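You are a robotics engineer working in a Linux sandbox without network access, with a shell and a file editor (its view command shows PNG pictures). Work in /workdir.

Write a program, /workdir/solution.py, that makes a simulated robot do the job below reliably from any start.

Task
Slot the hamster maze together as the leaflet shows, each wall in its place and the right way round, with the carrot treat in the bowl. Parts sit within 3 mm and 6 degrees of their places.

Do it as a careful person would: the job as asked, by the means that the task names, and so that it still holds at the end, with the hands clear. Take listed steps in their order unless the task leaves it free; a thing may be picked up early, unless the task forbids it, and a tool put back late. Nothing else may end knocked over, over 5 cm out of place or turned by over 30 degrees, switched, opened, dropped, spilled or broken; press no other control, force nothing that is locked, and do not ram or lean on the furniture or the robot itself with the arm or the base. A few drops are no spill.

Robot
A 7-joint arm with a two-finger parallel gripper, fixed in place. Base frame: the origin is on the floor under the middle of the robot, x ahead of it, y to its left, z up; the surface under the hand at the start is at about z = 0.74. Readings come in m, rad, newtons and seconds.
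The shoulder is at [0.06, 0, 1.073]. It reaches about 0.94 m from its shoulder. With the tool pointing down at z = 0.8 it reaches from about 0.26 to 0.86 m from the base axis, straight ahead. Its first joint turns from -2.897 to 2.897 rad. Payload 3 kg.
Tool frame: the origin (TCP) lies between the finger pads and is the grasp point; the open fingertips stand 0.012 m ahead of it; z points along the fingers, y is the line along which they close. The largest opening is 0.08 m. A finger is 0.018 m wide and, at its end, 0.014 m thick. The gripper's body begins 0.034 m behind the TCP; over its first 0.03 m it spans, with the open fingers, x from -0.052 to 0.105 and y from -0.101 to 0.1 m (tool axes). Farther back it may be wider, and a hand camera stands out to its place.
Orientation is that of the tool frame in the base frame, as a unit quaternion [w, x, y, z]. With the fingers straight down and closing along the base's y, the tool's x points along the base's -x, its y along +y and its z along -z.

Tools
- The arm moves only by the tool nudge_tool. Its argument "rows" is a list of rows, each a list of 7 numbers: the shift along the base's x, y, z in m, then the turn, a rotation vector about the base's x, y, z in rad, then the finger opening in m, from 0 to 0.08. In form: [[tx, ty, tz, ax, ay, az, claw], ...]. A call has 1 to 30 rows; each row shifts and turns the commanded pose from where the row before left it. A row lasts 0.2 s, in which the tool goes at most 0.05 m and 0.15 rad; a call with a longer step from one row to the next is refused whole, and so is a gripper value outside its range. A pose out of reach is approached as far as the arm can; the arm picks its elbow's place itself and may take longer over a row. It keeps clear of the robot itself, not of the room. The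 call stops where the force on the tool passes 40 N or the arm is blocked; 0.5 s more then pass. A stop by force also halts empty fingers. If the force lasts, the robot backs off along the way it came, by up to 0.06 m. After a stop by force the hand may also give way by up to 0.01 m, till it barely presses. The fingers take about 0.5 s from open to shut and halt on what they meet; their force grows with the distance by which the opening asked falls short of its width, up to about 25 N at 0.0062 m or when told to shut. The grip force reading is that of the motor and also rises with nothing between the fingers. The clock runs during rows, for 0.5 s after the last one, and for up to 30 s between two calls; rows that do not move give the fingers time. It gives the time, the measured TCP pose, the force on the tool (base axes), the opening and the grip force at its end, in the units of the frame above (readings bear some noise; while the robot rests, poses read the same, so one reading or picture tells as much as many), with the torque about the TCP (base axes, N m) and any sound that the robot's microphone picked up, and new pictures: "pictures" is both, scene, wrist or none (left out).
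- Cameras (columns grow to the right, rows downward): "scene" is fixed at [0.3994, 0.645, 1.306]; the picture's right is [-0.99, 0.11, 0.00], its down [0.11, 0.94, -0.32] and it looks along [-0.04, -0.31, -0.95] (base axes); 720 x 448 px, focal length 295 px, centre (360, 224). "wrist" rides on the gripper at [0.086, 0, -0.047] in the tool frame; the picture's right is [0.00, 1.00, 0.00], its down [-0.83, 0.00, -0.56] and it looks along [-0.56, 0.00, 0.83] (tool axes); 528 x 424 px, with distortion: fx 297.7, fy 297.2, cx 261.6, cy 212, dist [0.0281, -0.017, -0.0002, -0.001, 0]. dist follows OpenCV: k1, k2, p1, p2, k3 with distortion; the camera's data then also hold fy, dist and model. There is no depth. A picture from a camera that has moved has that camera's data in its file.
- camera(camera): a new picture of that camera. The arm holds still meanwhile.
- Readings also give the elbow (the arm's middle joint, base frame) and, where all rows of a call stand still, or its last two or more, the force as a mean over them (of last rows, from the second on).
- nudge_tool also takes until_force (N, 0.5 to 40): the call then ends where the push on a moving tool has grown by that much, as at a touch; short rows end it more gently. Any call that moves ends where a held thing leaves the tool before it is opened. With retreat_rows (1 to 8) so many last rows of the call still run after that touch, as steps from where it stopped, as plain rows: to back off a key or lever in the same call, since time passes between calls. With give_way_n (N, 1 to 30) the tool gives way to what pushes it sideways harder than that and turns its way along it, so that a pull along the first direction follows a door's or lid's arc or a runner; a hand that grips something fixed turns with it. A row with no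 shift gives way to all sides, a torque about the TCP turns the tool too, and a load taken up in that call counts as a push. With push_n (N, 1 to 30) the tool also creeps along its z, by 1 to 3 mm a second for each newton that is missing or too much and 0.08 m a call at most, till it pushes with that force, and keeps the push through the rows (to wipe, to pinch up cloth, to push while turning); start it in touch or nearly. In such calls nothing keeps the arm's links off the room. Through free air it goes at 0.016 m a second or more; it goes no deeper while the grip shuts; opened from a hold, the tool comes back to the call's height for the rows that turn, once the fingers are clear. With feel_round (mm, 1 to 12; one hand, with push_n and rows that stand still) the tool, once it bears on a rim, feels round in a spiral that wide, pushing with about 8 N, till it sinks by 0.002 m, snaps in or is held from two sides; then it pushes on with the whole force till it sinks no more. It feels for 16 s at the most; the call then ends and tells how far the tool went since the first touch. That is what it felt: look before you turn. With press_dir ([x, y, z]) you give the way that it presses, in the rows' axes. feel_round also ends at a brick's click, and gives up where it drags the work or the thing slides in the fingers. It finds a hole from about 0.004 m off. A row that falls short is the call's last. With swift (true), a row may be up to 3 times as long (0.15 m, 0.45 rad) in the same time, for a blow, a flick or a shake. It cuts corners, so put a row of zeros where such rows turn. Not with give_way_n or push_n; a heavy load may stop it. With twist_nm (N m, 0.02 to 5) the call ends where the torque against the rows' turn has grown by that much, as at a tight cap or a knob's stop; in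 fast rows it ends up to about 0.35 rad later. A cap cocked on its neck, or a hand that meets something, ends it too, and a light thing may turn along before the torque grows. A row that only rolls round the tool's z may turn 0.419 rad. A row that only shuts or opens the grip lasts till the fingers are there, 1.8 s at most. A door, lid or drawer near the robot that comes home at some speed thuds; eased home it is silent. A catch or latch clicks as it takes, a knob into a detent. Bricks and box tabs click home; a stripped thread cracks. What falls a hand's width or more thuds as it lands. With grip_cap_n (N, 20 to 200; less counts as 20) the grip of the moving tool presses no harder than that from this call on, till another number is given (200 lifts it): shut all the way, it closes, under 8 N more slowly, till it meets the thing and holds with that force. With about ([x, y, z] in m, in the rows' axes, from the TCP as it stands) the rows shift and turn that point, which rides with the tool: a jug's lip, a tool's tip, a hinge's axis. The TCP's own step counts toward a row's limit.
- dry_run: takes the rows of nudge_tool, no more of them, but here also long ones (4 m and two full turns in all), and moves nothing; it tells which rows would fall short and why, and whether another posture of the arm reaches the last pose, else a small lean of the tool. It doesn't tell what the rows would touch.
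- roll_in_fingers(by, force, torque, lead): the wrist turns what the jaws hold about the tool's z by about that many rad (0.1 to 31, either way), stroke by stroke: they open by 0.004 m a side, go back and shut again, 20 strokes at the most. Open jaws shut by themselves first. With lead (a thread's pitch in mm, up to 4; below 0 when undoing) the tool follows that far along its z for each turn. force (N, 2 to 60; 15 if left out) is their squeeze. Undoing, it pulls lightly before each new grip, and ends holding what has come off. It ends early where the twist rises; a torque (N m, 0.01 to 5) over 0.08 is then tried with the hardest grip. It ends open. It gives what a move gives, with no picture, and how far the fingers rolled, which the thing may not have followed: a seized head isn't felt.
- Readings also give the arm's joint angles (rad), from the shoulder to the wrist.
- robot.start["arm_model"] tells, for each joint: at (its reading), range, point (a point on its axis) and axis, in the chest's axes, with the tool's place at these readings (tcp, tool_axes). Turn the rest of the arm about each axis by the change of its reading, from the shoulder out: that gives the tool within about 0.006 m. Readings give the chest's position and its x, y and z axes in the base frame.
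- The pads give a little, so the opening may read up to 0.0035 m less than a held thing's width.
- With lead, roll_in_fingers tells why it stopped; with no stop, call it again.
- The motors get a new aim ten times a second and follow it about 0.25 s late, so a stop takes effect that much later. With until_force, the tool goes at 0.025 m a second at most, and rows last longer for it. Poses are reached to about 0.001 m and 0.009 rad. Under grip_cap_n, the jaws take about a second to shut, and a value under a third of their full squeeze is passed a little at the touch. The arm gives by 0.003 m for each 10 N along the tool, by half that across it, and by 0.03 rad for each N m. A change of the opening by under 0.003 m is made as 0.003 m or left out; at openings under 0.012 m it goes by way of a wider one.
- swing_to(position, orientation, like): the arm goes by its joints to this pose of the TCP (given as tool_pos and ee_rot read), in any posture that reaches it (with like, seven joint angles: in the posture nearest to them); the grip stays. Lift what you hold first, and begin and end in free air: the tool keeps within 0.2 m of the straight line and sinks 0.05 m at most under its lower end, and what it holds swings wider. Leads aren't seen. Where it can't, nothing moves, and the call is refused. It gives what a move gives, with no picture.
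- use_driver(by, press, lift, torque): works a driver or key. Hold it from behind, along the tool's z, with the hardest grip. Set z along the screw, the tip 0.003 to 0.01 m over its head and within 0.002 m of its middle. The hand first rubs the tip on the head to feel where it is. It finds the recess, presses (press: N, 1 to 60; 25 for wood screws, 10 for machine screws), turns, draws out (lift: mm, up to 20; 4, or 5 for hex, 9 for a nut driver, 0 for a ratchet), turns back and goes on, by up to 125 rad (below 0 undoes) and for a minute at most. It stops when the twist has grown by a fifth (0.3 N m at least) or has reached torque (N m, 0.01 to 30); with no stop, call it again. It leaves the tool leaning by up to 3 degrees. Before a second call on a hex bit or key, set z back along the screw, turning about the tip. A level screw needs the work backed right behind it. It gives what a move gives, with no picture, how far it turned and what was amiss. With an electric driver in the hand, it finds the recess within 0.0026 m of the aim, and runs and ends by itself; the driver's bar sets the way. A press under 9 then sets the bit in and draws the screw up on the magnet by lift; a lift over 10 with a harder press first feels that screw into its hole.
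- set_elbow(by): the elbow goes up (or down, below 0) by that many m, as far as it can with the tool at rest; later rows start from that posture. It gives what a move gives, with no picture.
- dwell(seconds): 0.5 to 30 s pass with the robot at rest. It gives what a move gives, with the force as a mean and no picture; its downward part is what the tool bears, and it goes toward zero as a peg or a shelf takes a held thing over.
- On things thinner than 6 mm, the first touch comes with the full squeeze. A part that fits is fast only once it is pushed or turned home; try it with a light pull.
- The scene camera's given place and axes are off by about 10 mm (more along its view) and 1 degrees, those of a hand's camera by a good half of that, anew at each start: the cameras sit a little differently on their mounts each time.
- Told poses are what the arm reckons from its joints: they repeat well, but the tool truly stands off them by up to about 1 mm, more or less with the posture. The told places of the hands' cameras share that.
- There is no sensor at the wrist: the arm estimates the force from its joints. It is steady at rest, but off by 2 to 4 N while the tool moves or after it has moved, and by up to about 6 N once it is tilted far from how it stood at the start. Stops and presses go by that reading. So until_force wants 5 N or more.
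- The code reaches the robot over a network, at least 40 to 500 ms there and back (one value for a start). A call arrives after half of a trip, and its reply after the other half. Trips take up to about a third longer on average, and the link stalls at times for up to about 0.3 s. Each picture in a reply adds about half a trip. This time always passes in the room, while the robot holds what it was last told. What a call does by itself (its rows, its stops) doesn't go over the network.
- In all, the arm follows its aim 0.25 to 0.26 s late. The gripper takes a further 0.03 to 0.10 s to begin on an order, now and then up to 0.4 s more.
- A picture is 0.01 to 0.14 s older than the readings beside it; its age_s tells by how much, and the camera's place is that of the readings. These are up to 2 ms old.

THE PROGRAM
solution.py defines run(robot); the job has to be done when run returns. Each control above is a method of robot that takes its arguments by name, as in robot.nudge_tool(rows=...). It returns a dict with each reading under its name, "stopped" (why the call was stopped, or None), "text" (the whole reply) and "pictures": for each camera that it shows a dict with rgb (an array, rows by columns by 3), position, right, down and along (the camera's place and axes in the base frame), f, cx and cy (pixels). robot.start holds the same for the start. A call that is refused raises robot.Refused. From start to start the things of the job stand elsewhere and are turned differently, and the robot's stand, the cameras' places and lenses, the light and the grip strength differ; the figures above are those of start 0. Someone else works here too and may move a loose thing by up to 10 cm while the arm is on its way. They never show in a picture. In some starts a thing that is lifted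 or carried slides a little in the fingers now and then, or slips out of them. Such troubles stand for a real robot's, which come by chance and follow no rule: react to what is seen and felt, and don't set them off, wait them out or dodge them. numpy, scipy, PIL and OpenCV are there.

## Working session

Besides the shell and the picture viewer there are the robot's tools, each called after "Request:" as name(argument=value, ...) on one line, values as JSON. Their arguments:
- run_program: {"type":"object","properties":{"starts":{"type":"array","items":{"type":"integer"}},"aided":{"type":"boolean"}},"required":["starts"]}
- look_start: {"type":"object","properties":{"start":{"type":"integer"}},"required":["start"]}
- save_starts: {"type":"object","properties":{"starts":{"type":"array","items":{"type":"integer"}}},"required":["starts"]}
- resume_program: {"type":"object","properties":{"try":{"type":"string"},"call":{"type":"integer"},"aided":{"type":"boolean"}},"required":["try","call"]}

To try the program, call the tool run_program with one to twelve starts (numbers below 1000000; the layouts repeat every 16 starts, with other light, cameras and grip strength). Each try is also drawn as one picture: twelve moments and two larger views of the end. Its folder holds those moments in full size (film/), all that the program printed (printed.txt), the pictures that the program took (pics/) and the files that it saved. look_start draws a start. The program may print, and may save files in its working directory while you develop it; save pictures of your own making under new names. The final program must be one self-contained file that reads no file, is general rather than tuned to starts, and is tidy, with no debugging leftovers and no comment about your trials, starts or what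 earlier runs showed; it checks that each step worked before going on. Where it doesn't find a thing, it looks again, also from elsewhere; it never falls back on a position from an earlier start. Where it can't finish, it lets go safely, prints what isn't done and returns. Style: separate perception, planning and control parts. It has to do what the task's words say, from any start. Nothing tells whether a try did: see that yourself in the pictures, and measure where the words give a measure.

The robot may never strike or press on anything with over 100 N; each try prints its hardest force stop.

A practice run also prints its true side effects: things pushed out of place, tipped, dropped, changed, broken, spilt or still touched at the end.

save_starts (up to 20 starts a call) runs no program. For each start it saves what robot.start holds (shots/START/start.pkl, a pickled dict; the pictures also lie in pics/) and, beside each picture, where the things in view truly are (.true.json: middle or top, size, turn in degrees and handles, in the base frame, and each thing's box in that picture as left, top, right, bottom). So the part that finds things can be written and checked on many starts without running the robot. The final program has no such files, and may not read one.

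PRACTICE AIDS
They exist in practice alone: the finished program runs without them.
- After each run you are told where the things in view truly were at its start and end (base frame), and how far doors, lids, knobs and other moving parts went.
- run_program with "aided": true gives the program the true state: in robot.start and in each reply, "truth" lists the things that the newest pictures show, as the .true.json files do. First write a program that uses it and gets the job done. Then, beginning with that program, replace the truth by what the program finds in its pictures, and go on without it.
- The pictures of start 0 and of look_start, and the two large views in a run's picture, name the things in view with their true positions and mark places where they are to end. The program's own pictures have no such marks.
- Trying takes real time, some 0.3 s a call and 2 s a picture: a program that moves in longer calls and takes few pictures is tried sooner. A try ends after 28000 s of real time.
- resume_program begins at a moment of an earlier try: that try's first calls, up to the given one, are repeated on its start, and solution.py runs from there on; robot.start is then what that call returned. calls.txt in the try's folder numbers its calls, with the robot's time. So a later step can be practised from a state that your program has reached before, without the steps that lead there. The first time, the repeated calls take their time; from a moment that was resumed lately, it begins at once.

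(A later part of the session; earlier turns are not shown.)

View /workdir/v/a.png

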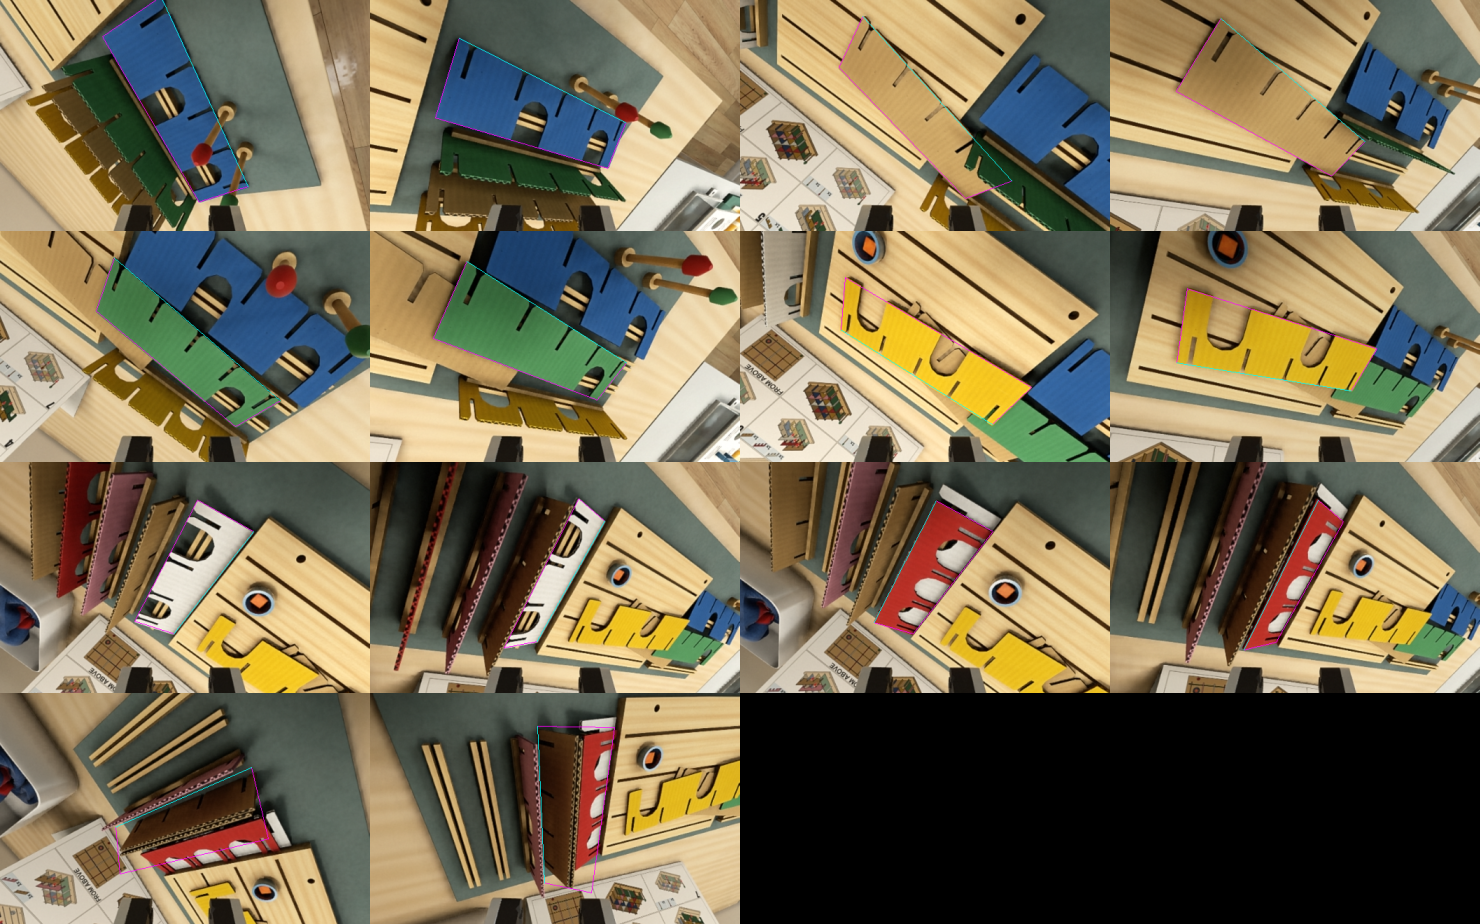

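```bash
cd /workdir && wc -l src/*.py && cat src/70_job.py
```

```text
    97 src/10_base.py
   162 src/20_kit.py
   337 src/30_see.py
   507 src/40_parts.py
   341 src/50_plan.py
    84 src/60_arm.py
   507 src/70_job.py
  2035 total
# ----------------------------------------------------------------------------------------------
# The job
# ----------------------------------------------------------------------------------------------

FLOOR_VIEWS = [viewpoint((0, -0.02, 0), 0.30, 0, -10 * DEG), viewpoint((0.11, -0.04, 0), 0.27, 0, -25 * DEG),
               viewpoint((-0.11, -0.04, 0), 0.27, 0, -25 * DEG), viewpoint((0, -0.02, 0), 0.22, 90 * DEG),
               viewpoint((0, -0.02, 0), 0.22, -45 * DEG)]
RACK_VIEWS = {LONG: camera_at((-0.303, -0.09, 0.235)), CROSS: camera_at((0.14, 0.0, 0.195), -90 * DEG)}
OVERVIEWS = {shape: [viewpoint((x, 0.01, 0), 0.40, 0, lean * DEG, swing * DEG) for lean, swing in ((-3, 16), (-22, -16))]
             for shape, x in ((LONG, -0.15), (CROSS, 0.13))}
SEARCH_PLACES = np.array([(x, y, BOARD_Z) for y in (-0.15, 0.05) for x in (-0.22, 0.17, 0.0, -0.42, 0.38)])
ATTEMPTS = 12
SEATED = 0.0025


class Job:
    def __init__(self, robot):
        self.start = robot.start
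        self.arm, self.reach = Arm(robot), Reach(robot.start)
        self.parts, self.done = leaflet_parts(), []
        self.survey = self.held = self.before = None
        self.latest = {}
        for kind, frames in ((self.walls(LONG), RACKS[LONG]), (self.walls(CROSS), RACKS[CROSS]), (self.posts(), POST_STANDS)):
            for part, frame in zip(kind, frames):
                part.frame = frame

    def walls(self, shape):
        return [part for part in self.parts if isinstance(part, Wall) and part.shape is shape]

    def posts(self):
        return [part for part in self.parts if isinstance(part, Post)]

    def others(self, *parts):
        return [box for other in self.parts if other not in parts and other.frame is not None
                for box in other.boxes(other.frame)]

    def alike(self, post):
        return [wall_box(wall.shape, wall.frame, 0.002) for wall in self.walls(LONG) + self.walls(CROSS) if wall.colour == post.colour]

    def obstacles(self, part=None):
        return fixed_boxes() + self.others(part)

    # Getting about

    def travel(self, goal):
        """Goes up, across and down to a pose, over everything on the board.

        A post would roll off the table if it fell near the edge, so it is carried over the middle of the board.
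        """
        arm, part = self.arm, self.held and self.held.part
        corners = [arm.aim, goal]
        if isinstance(part, Post) and abs(goal[0, 3] - arm.aim[0, 3]) > 0.05:
            inner = [shifted(tool, max(-0.01 - tool[1, 3], 0) * EY) for tool in corners]
            corners[1:1] = [tool for tool in inner if self.reach.joints(at_height(tool, 0.22)) is not None]
        way = [tool for leg in pairwise(corners) for tool in self.reach.route(*leg, 0.015)]
        height = travel_height([arm.aim] + way, arm.opening, part.boxes(self.held.in_hand) if part else [], self.obstacles(part))
        corners = [at_height(tool, max(height, tool[2, 3])) for tool in corners]
        stopped = arm.move(corners[0], *(tool for leg in pairwise(corners) for tool in self.reach.route(*leg)), goal, rest=2)
        if stopped:
            raise Trouble(f"the arm was stopped on its way ({stopped})")
        arm.settle()

    def go_to_look(self, tools):
        """Goes to the first of these poses that can be reached, or near it."""
        for tool in tools:
            tool = self.reach.easy(tool)
            if tool is not None:
                return self.travel(at_height(tool, max(tool[2, 3], travel_height([tool], self.arm.opening, [], self.obstacles()))))
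        raise Trouble("a place to look from is out of reach")

    def look(self, part=None):
        return self.survey.sighted(self.survey.view(self.arm.look(), self.others(part)))

    def look_at(self, point, distance, yaw, part=None, swing=0.0):
        """A view of a point, with the wrist near a given yaw, from where nothing known is in the way if that can be."""
        tools = [viewpoint(point, distance, yaw + turn * DEG, lean * DEG, swing)
                 for lean in (0, -24) for turn in (0, 30, -30, 60, -60, 90, -90)]
        around = point + 0.01 * np.array([EX, -EX, EY, -EY])
        self.go_to_look(sorted(tools, key=lambda tool: hidden(self.others(part), tool @ MOUNT, around).sum()))
        return self.look(part)

    def look_twice(self, part, distance):
        point, yaw = apply(part.frame, part.middle), yaw_of(self.arm.aim)
        return [self.look_at(point, distance, yaw, part, swing * DEG) for swing in (-20, 20)]

    def overview(self, wall):
        """Two views of a wall's rack and of the maze, each time from the same places."""
        views = []
        for tool in OVERVIEWS[wall.shape]:
            self.go_to_look([tool])
            views.append(self.survey.view(self.arm.look(), self.others(wall)))
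        self.latest = {wall.shape: views}
        move = self.survey.follow_floor(views)
        for part in self.done:
            part.frame = move @ part.frame
        return [self.survey.sighted(view) for view in views]

    # Finding things

    def set_board(self, board):
        self.arm.frame = self.reach.board = board

    def find_maze_floor(self):
        arm = self.arm
        self.set_board(find_board([Picture(self.start["pictures"][name], arm.gap) for name in ("scene", "wrist")], arm.tool))
        pictures = []
        for tool in FLOOR_VIEWS:
            self.go_to_look([tool, FLOOR_VIEWS[0]])
            pictures.append(arm.look())
            if len(pictures) == 1:
                board, likeness = match_floor(pictures[0], arm.frame)
                self.set_board(board)
        self.survey = Survey(pictures, arm.frame, self.others())
        self.set_board(self.survey.board)

    def read_rack(self, shape):
        """Tells which wall stands where in a rack, and which way round."""
        self.go_to_look([RACK_VIEWS[shape]])
        view = self.look()
        walls, slots = self.walls(shape), RACKS[shape]
        colours = np.array([wall_colour(view, shape, slot) for slot in slots])
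        misfit = np.linalg.norm(np.array([PAINTS[wall.colour] for wall in walls])[:, None] - colours, axis=2)
        for wall, k in zip(walls, linear_sum_assignment(misfit)[1]):
            wall.frame = slots[k]
        for wall in walls:
            view.blockers = self.others(wall) + finger_boxes(view.tool, view.picture.gap, 0.001)
            frame, share = place_in_slot([view], shape, wall.frame)
            wall.frame = right_way_round(wall, view, frame)

    def read_stands(self):
        """Tells which post is in which stand."""
        self.go_to_look([viewpoint(np.mean([stand[:3, 3] for stand in POST_STANDS], axis=0) + 0.066 * EZ, 0.22)])
        view = self.look()
        redness = [hues(view.colours(apply(stand, POST_HEAD_Z * EZ))[0])[0] for stand in POST_STANDS]
        for post in self.posts():
            post.frame = POST_STANDS[(np.argmax if post.colour == "red" else np.argmin)(redness)]

    def find_small(self, part, near):
        """Looks for the bowl, the carrot or a post, first near a point and then all over the board."""
        locate = {Bowl: locate_bowl, Carrot: locate_carrot, Post: locate_post}[type(part)]
        for place in sorted(SEARCH_PLACES, key=lambda place: np.linalg.norm(place - near)):
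            views = []
            for swing in (-12, 12) if isinstance(part, Post) else (0,):
                self.go_to_look([viewpoint(place, 0.3 + 0.04 * isinstance(part, Post), swing=swing * DEG)])
                views.append(self.look(part))
            for spot in (head_spots(part, self.alike(part), *views) if isinstance(part, Post) else ground_spots(part, *views))[:3]:
                close = [self.look_at(spot, 0.18, 30 * DEG, part, swing * DEG) for swing in (-15, 15)]
                frame, share = locate(part, views + close, spot)
                if share > 0.4:
                    return frame
        return None

    def find_wall(self, wall, near):
        return None

    def find(self, part):
        """Finds a part again, beginning where it was last seen."""
        last, part.frame = part.frame, None
        near = SEARCH_PLACES[int(isinstance(part, Carrot))] if last is None else apply(last, part.middle)
        part.frame = self.find_wall(part, near) if isinstance(part, Wall) else self.find_small(part, near)
        if part.frame is None:
            raise Trouble(f"the {part.name} was not found")

    def check(self, part):
        """Looks whether a part is where it was left, and notes its pose. Returns whether it is."""
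        if isinstance(part, Carrot):
            bowl = self.parts[0]
            return carrot_in_bowl(part, self.look_at(part.frame[:3, 3], 0.16, yaw_of(self.arm.aim), part), bowl.frame)
        views = self.overview(part) if isinstance(part, Wall) else self.look_twice(part, 0.17)
        frame, share = confirm(part, views, part.frame)
        if share > 0.3:
            part.frame = frame
        return share > 0.3

    # Moving a part

    def take(self, part, hold):
        arm, self.latest = self.arm, {}
        arm.opening = open_width(part)
        self.travel(shifted(part.frame @ hold, 0.042 * EZ))
        if not isinstance(part, Wall):
            view = self.survey.view(arm.look(), self.others(part))
            if view.shows(box_points(part.boxes(part.frame)[-1], 0.005)).mean() > 0.8:
                frame, share = fit_pose(cues_of(part, [view]), [part.frame], (0.001, 0.001, 0.0003, 0, 0, 0), part.middle)
                if share < 0.3:
                    raise Trouble(f"the {part.name} is no longer where it was")
                part.frame = frame
                arm.move(shifted(frame @ hold, 0.030 * EZ), rest=0)
        if arm.lower((part.frame @ hold)[2, 3], pace=0.01):
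            raise Trouble(f"the fingers met something at the {part.name}")
        arm.grip(0.0)
        if not part.least_gap < arm.gap < 1.5 * part.width:
            raise Trouble(f"the {part.name} is not in the fingers")
        part.rest = as_held(part, part.frame, hold)
        self.held = follow(part, self.survey.view(arm.look(), []))
        arm.move(shifted(arm.aim, way_out(part)), pace=0.008, rest=0)

    def sight_load(self):
        """Where the held part is now."""
        part = self.held.part
        if self.arm.gap < part.least_gap:
            raise Trouble("it slipped out of the fingers")
        view = self.survey.view(self.arm.look(), self.others(part))
        if not self.held.measure(view):
            raise Trouble("it slid in the fingers")
        frame = view.tool @ self.held.in_hand
        view.blockers += part.boxes(frame)
        over_floor = ground_level(frame[:3, 3]) == 0
        part.frame = self.survey.sighted(view, floor=over_floor, rails=not over_floor).tool @ self.held.in_hand
        return part.frame

    def bring(self, target, rounds):
        """Moves the held part to a pose, by sight."""
        arm = self.arm
        for _ in range(rounds):
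            frame = self.sight_load()
            shift, turn = difference(target, frame)
            if np.abs(shift[:2]).max() < 0.0003 and np.abs(turn).max() < 0.15 * DEG and abs(shift[2]) < 0.002:
                break
            if arm.move(shifted(turned(arm.aim, turn, frame[:3, 3]), shift), pace=0.015, rest=2, until_force=12):
                raise Trouble("it met something on its way")

    def work_in(self, goal, along, across):
        """Rubs the held part to and fro under a light push so that it drops in."""
        tool, yaw = self.arm.aim, 0.3 * across / 0.1 * isinstance(self.held.part, Wall)
        steps = [(0, across, 0), (along, 0, yaw), (0, -across, 0), (-along, 0, -yaw), (0, across / 2, 0), (0, 0, 0)]
        self.arm.rub([shifted(turned(tool, turn * EZ, goal[:3, 3]), goal[:3, :2] @ (x, y)) for x, y, turn in steps], 5.0)

    def rises(self, goal):
        """How far each lower corner of the held part is above its place."""
        part = self.held.part
        if isinstance(part, Wall):
            return apply(inverse(goal) @ self.sight_load(), np.outer((-1, 1), part.shape.half * EX))[:, 2]
        return np.full(2, (self.arm.tool @ self.held.in_hand)[2, 3] - goal[2, 3])

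    def sink(self, goal, entry):
        """Pushes the held part down into its place for as long as it makes headway. Returns its corners' rises."""
        arm, part = self.arm, self.held.part
        force, rises = 9.0 if isinstance(part, Wall) else 6.0, np.full(2, np.inf)
        for tries_left in (3, 2, 1, 0):
            seated = (goal @ inverse(self.held.in_hand))[2, 3]
            if arm.aim[2, 3] < seated + 0.025 or not arm.lower(seated + 0.008, force):
                arm.lower(seated - 0.005, force, pace=0.002)
            before, rises = rises, self.rises(goal)
            caught_on_end = entry < 0.02 and np.ptp(rises) > 0.004
            stuck = rises.sum() > before.sum() - 0.002 and not caught_on_end
            if rises.max() < SEATED or isinstance(part, Post) or stuck or not tries_left:
                break
            if caught_on_end:
                arm.move(shifted(arm.aim, apply(goal, (0.0012 * np.sign(rises[0] - rises[1]), 0, 0.004)) - goal[:3, 3]), rest=2)
            elif rises.max() < min(entry - 0.004, 0.025):
                self.work_in(goal, 0.0005, 0.0005)
            else:
                self.work_in(goal, 0.0012, 0.0015)
        return rises

    def seat(self, goal, entry):
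        """Sets the held part, from above, into a place that it enters by `entry`. Returns the pose it has got to.

        A wall that sticks deep in the other walls' slits is left there, as drawing it out would lift them too.
        """
        arm, part = self.arm, self.held.part
        hover = shifted(goal, (entry + 0.004) * EZ)
        for offset in np.array([(0, 0, 0), (0, 0, 0), (0, 0.7, 0), (0, -0.7, 0), (1, 0, 0), (-1, 0, 0)]) * MM:
            self.bring(hover @ pose(offset), 3)
            if isinstance(part, Carrot):
                arm.lower((goal @ inverse(self.held.in_hand))[2, 3])
                return goal
            rises = self.sink(goal, entry)
            if rises.max() < (SEATED if isinstance(part, Wall) else entry / 2):
                return goal
            if rises.max() < entry / 3 or rises.min() < SEATED and rises.max() < min(entry, 0.012) - 0.0015:
                return part.frame
            arm.move(shifted(arm.aim, (entry + 0.008 - rises.min()) * EZ), pace=0.01, rest=2)
        raise Trouble(f"the {part.name} does not go into its place")

    def press_home(self, wall):
        """Presses on a wall that stands too high in its place, at its higher end first, and feels how high it is then."""
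        arm, home, rises = self.arm, nearest_home(wall, self.survey.floor), []
        arm.opening = 0.0
        spots = [(wall.shape.bays[k], 0, wall.shape.height + FINGERTIP) for k in (0, -1)]
        for spot in sorted(spots, key=lambda spot: -apply(wall.frame, spot)[2]):
            top = apply(home, spot)
            tool = min((tool_down(top, yaw * DEG) for yaw in range(-135, 180, 45)),
                       key=lambda tool: strain(shifted(tool, 0.004 * EZ), 0.0, self.obstacles(wall), self.reach)
                       + awkward(tool, self.reach))
            self.travel(at_height(tool, apply(wall.frame, spot)[2] + 0.02))
            arm.lower(top[2] - 0.004, 12.0)
            arm.press(15.0)
            rises.append(arm.tool[2, 3] - top[2])
            arm.move(shifted(arm.aim, 0.02 * EZ), rest=0)
        wall.frame = shifted(home, max(*rises, 0.0) * EZ)

    def straighten(self, post):
        """Sets a post that leans in its hole upright, by shutting the fingers on its head."""
        arm, home = self.arm, nearest_home(post, self.survey.floor)
        yaw = np.arctan2(post.frame[1, 2], post.frame[0, 2])
        tool = min((tool_down(apply(home, POST_HEAD_Z * EZ), yaw + turn) for turn in (0, np.pi)),
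                   key=lambda tool: awkward(tool, self.reach))
        arm.opening = post.width + 0.024
        self.travel(shifted(tool, 0.04 * EZ))
        miss = difference(arm.aim, self.look().tool)[0]
        arm.move(shifted(tool, miss), pace=0.01, until_force=6)
        arm.grip(0.0)
        arm.grip(post.width + 0.009)
        arm.move(shifted(arm.aim, 0.04 * EZ), pace=0.01, rest=0)
        post.frame = home

    def carry_over(self, goal, height):
        self.travel(shifted(goal, (height + SLIDE + 0.012) * EZ) @ inverse(self.held.in_hand))

    def release(self, frame):
        arm, part, self.held = self.arm, self.held.part, None
        part.frame = frame
        arm.grip(max(arm.gap, part.width) + 0.009)
        arm.move(shifted(arm.aim, 0.04 * EZ), pace=0.01, rest=0)

    def plan_home(self, part):
        candidates = [(cost, hold) for cost, hold in holds(part) if in_sight(part, hold)]
        return plan_carry(part, candidates, homes(part, self.survey.floor), self.obstacles(part), self.reach)

    def carry_home(self, part, hold, goal):
        self.take(part, hold)
        self.carry_over(goal, part.entry)
        self.release(self.seat(goal, part.entry))

    def handy_slots(self, wall):
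        """The free rack slots, first those from which a wall can be carried home."""
        return sorted(free_slots(wall, self.others(wall)),
                      key=lambda slot: (self.planned_at(wall, slot, self.plan_home) is None, np.linalg.norm(slot[:2, 3])))

    def rack(self):
        """Stands the held wall in the rack. It is first pressed on a rail, which sets it level in the fingers."""
        arm, wall, depth = self.arm, self.held.part, RAIL_Z - BOARD_Z
        hold = inverse(self.held.in_hand)
        for slot in self.handy_slots(wall):
            if strain(slot @ hold, wall.width + 0.009, self.obstacles(wall), self.reach) < np.inf:
                break
        else:
            raise Trouble(f"no slot can be reached with the {wall.name}")
        on_rail = slot @ pose((0, np.mean(RAIL_SIDES), depth))
        self.carry_over(on_rail, 0.02)
        arm.lower((on_rail @ hold)[2, 3] - 0.012, 6.0)
        arm.press(10.0)
        view = self.survey.view(arm.look(), [])
        wall.frame = on_rail
        self.held = follow(wall, view)
        arm.move(shifted(arm.aim, 0.008 * EZ), pace=0.008, rest=2)
        self.seat(slot, depth)
        self.release(slot)
        frame, share = place_in_slot(self.look_twice(wall, 0.24), wall.shape, slot)
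        if share < 0.3:
            raise Trouble(f"the {wall.name} does not stand in its slot")
        wall.frame = frame

    def set_down(self):
        """Lowers the held part where it is until it rests on something, and lets go."""
        arm = self.arm
        arm.lower((at_height(self.held.part.home, TABLE_Z) @ inverse(self.held.in_hand))[2, 3], 5.0)
        self.release(arm.tool @ self.held.in_hand)

    def let_go(self):
        """Frees the hand after a mishap. Returns whether the part's place is known afterwards."""
        arm, part = self.arm, self.held and self.held.part
        try:
            if part and arm.gap > part.least_gap:
                if isinstance(part, Wall):
                    self.rack()
                    return True
                self.carry_over(part.rest, part.entry)
                self.set_down()
        except Trouble as trouble:
            print(f"{part.name}: {trouble}")
            if self.held and arm.gap > part.least_gap:
                self.set_down()
        if self.held:
            part.frame, self.held = arm.tool @ self.held.in_hand, None
        arm.grip(min(arm.gap + 0.02, WIDE_OPEN))
        arm.move(at_height(arm.aim, max(arm.aim[2, 3], 0.16)))
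        return False

    def planned_at(self, part, frame, plan):
        """The plan that there would be for a part if it were at another pose."""
        frame, part.frame = part.frame, frame
        result = plan(part)
        part.frame = frame
        return result

    def drag(self, part, plan):
        """Slides a part with one fingertip to a place for which there is a plan."""
        arm = self.arm
        for tool, shift in plan_drags(part, self.obstacles(part), self.reach):
            if self.planned_at(part, shifted(part.frame, shift), plan):
                break
        else:
            raise Trouble(f"the {part.name} can't be reached")
        arm.opening, self.latest = WIDE_OPEN, {}
        self.travel(shifted(tool, 0.025 * EZ))
        if arm.lower(tool[2, 3] - 0.008, 5.0):
            arm.rub([shifted(arm.aim, share * shift) for share in np.linspace(0.05, 1, 20)], 5.0)
        part.frame = shifted(part.frame, (arm.tool[:3, 3] - tool[:3, 3]) * (1, 1, 0))
        arm.move(shifted(arm.aim, 0.03 * EZ), pace=0.01, rest=0)

    def rake(self, part, plan):
        """Slides a small part to a place for which there is a plan, with a post that then goes back where it was."""
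        arm = self.arm
        post = min((post for post in self.posts() if post is not part),
                   key=lambda post: np.linalg.norm(post.frame[:3, 3] - part.frame[:3, 3]))
        obstacles = fixed_boxes() + self.others(part, post)
        rakes = list(islice(plan_rakes(part, post, obstacles, self.reach), 12))
        if not rakes:
            raise Trouble(f"the {part.name} can't be reached")
        hold, way, end = next((rake for rake in rakes if self.planned_at(part, rake[2], plan)), rakes[0])
        self.take(post, hold)
        self.carry_over(way[0], BOWL_HEIGHT)
        self.bring(shifted(way[0], (BOWL_HEIGHT + 0.01) * EZ), 2)
        if not arm.lower((way[0] @ inverse(self.held.in_hand))[2, 3]):
            arm.move(*(shifted(arm.aim, frame[:3, 3] - way[0][:3, 3]) for frame in way[1:]), pace=0.03, until_force=7)
            part.frame = end
        self.carry_over(post.rest, post.entry)
        self.release(self.seat(post.rest, post.entry + 0.002))

    def rearrange(self, part, plan):
        """Puts a part down anew as planned, or first slides it to where that can be done."""
        planned = plan(part)
        if planned:
            hold, goal = planned
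            self.take(part, hold)
            self.travel(shifted(goal @ inverse(self.held.in_hand), 0.015 * EZ))
            self.set_down()
        else:
            self.rake(part, plan)
        return False

    def rescue(self, wall):
        raise Trouble("no rescue yet")

    def advance(self, part):
        """Takes one step toward bringing a part home. Returns whether its place is known afterwards."""
        obstacles = self.obstacles(part)
        if isinstance(part, (Wall, Post)) and above_home(part, self.survey.floor):
            (self.press_home if isinstance(part, Wall) else self.straighten)(part)
            return self.check(part)
        if isinstance(part, Wall) and slot_of(part) is None:
            return self.rescue(part)
        if isinstance(part, Bowl) and tilt(part.frame) > 50 * DEG:
            return self.rearrange(part, lambda bowl: plan_tipping(bowl, obstacles, self.reach))
        plan = self.plan_home(part)
        if plan:
            self.carry_home(part, *plan)
            return self.check(part)
        if isinstance(part, Post):
            places = [place for place in resting_places(part, obstacles) if self.planned_at(part, place, self.plan_home)]
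            return self.rearrange(part, lambda post: plan_carry(post, holds(post), places, obstacles, self.reach))
        if not isinstance(part, Wall):
            self.rake(part, self.plan_home)
            return False
        plan = plan_carry(part, holds(part), self.handy_slots(part)[:1], obstacles, self.reach)
        if not plan:
            raise Trouble(f"the {part.name} can't be reached")
        self.take(part, plan[0])
        self.rack()
        return True

    def fit(self, part):
        """Brings a part home, whatever happens to it on the way. Returns whether it is there."""
        if isinstance(part, Wall):
            self.before = self.latest.get(part.shape) or self.overview(part)
        known = part.frame is not None
        for _ in range(ATTEMPTS):
            try:
                if not known:
                    self.find(part)
                if at_home(part, self.survey.floor):
                    return True
                known = self.advance(part)
            except Trouble as trouble:
                print(f"{part.name}: {trouble}")
                known = self.let_go()
                if part.frame is None:
                    break
        return False

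    def prepare(self):
        self.find_maze_floor()
        for shape in (CROSS, LONG):
            self.read_rack(shape)
        self.read_stands()

    def build(self):
        self.prepare()
        for part in self.parts:
            if part not in self.done:
                if not self.fit(part):
                    break
                self.done.append(part)
        self.go_to_look(FLOOR_VIEWS)


def run(robot):
    job = Job(robot)
    try:
        job.build()
    except Trouble as trouble:
        print(trouble)
    left = [part.name for part in job.parts if part not in job.done]
    print(f"Not in place: {', '.join(left)}." if left else "The maze is complete.")
```

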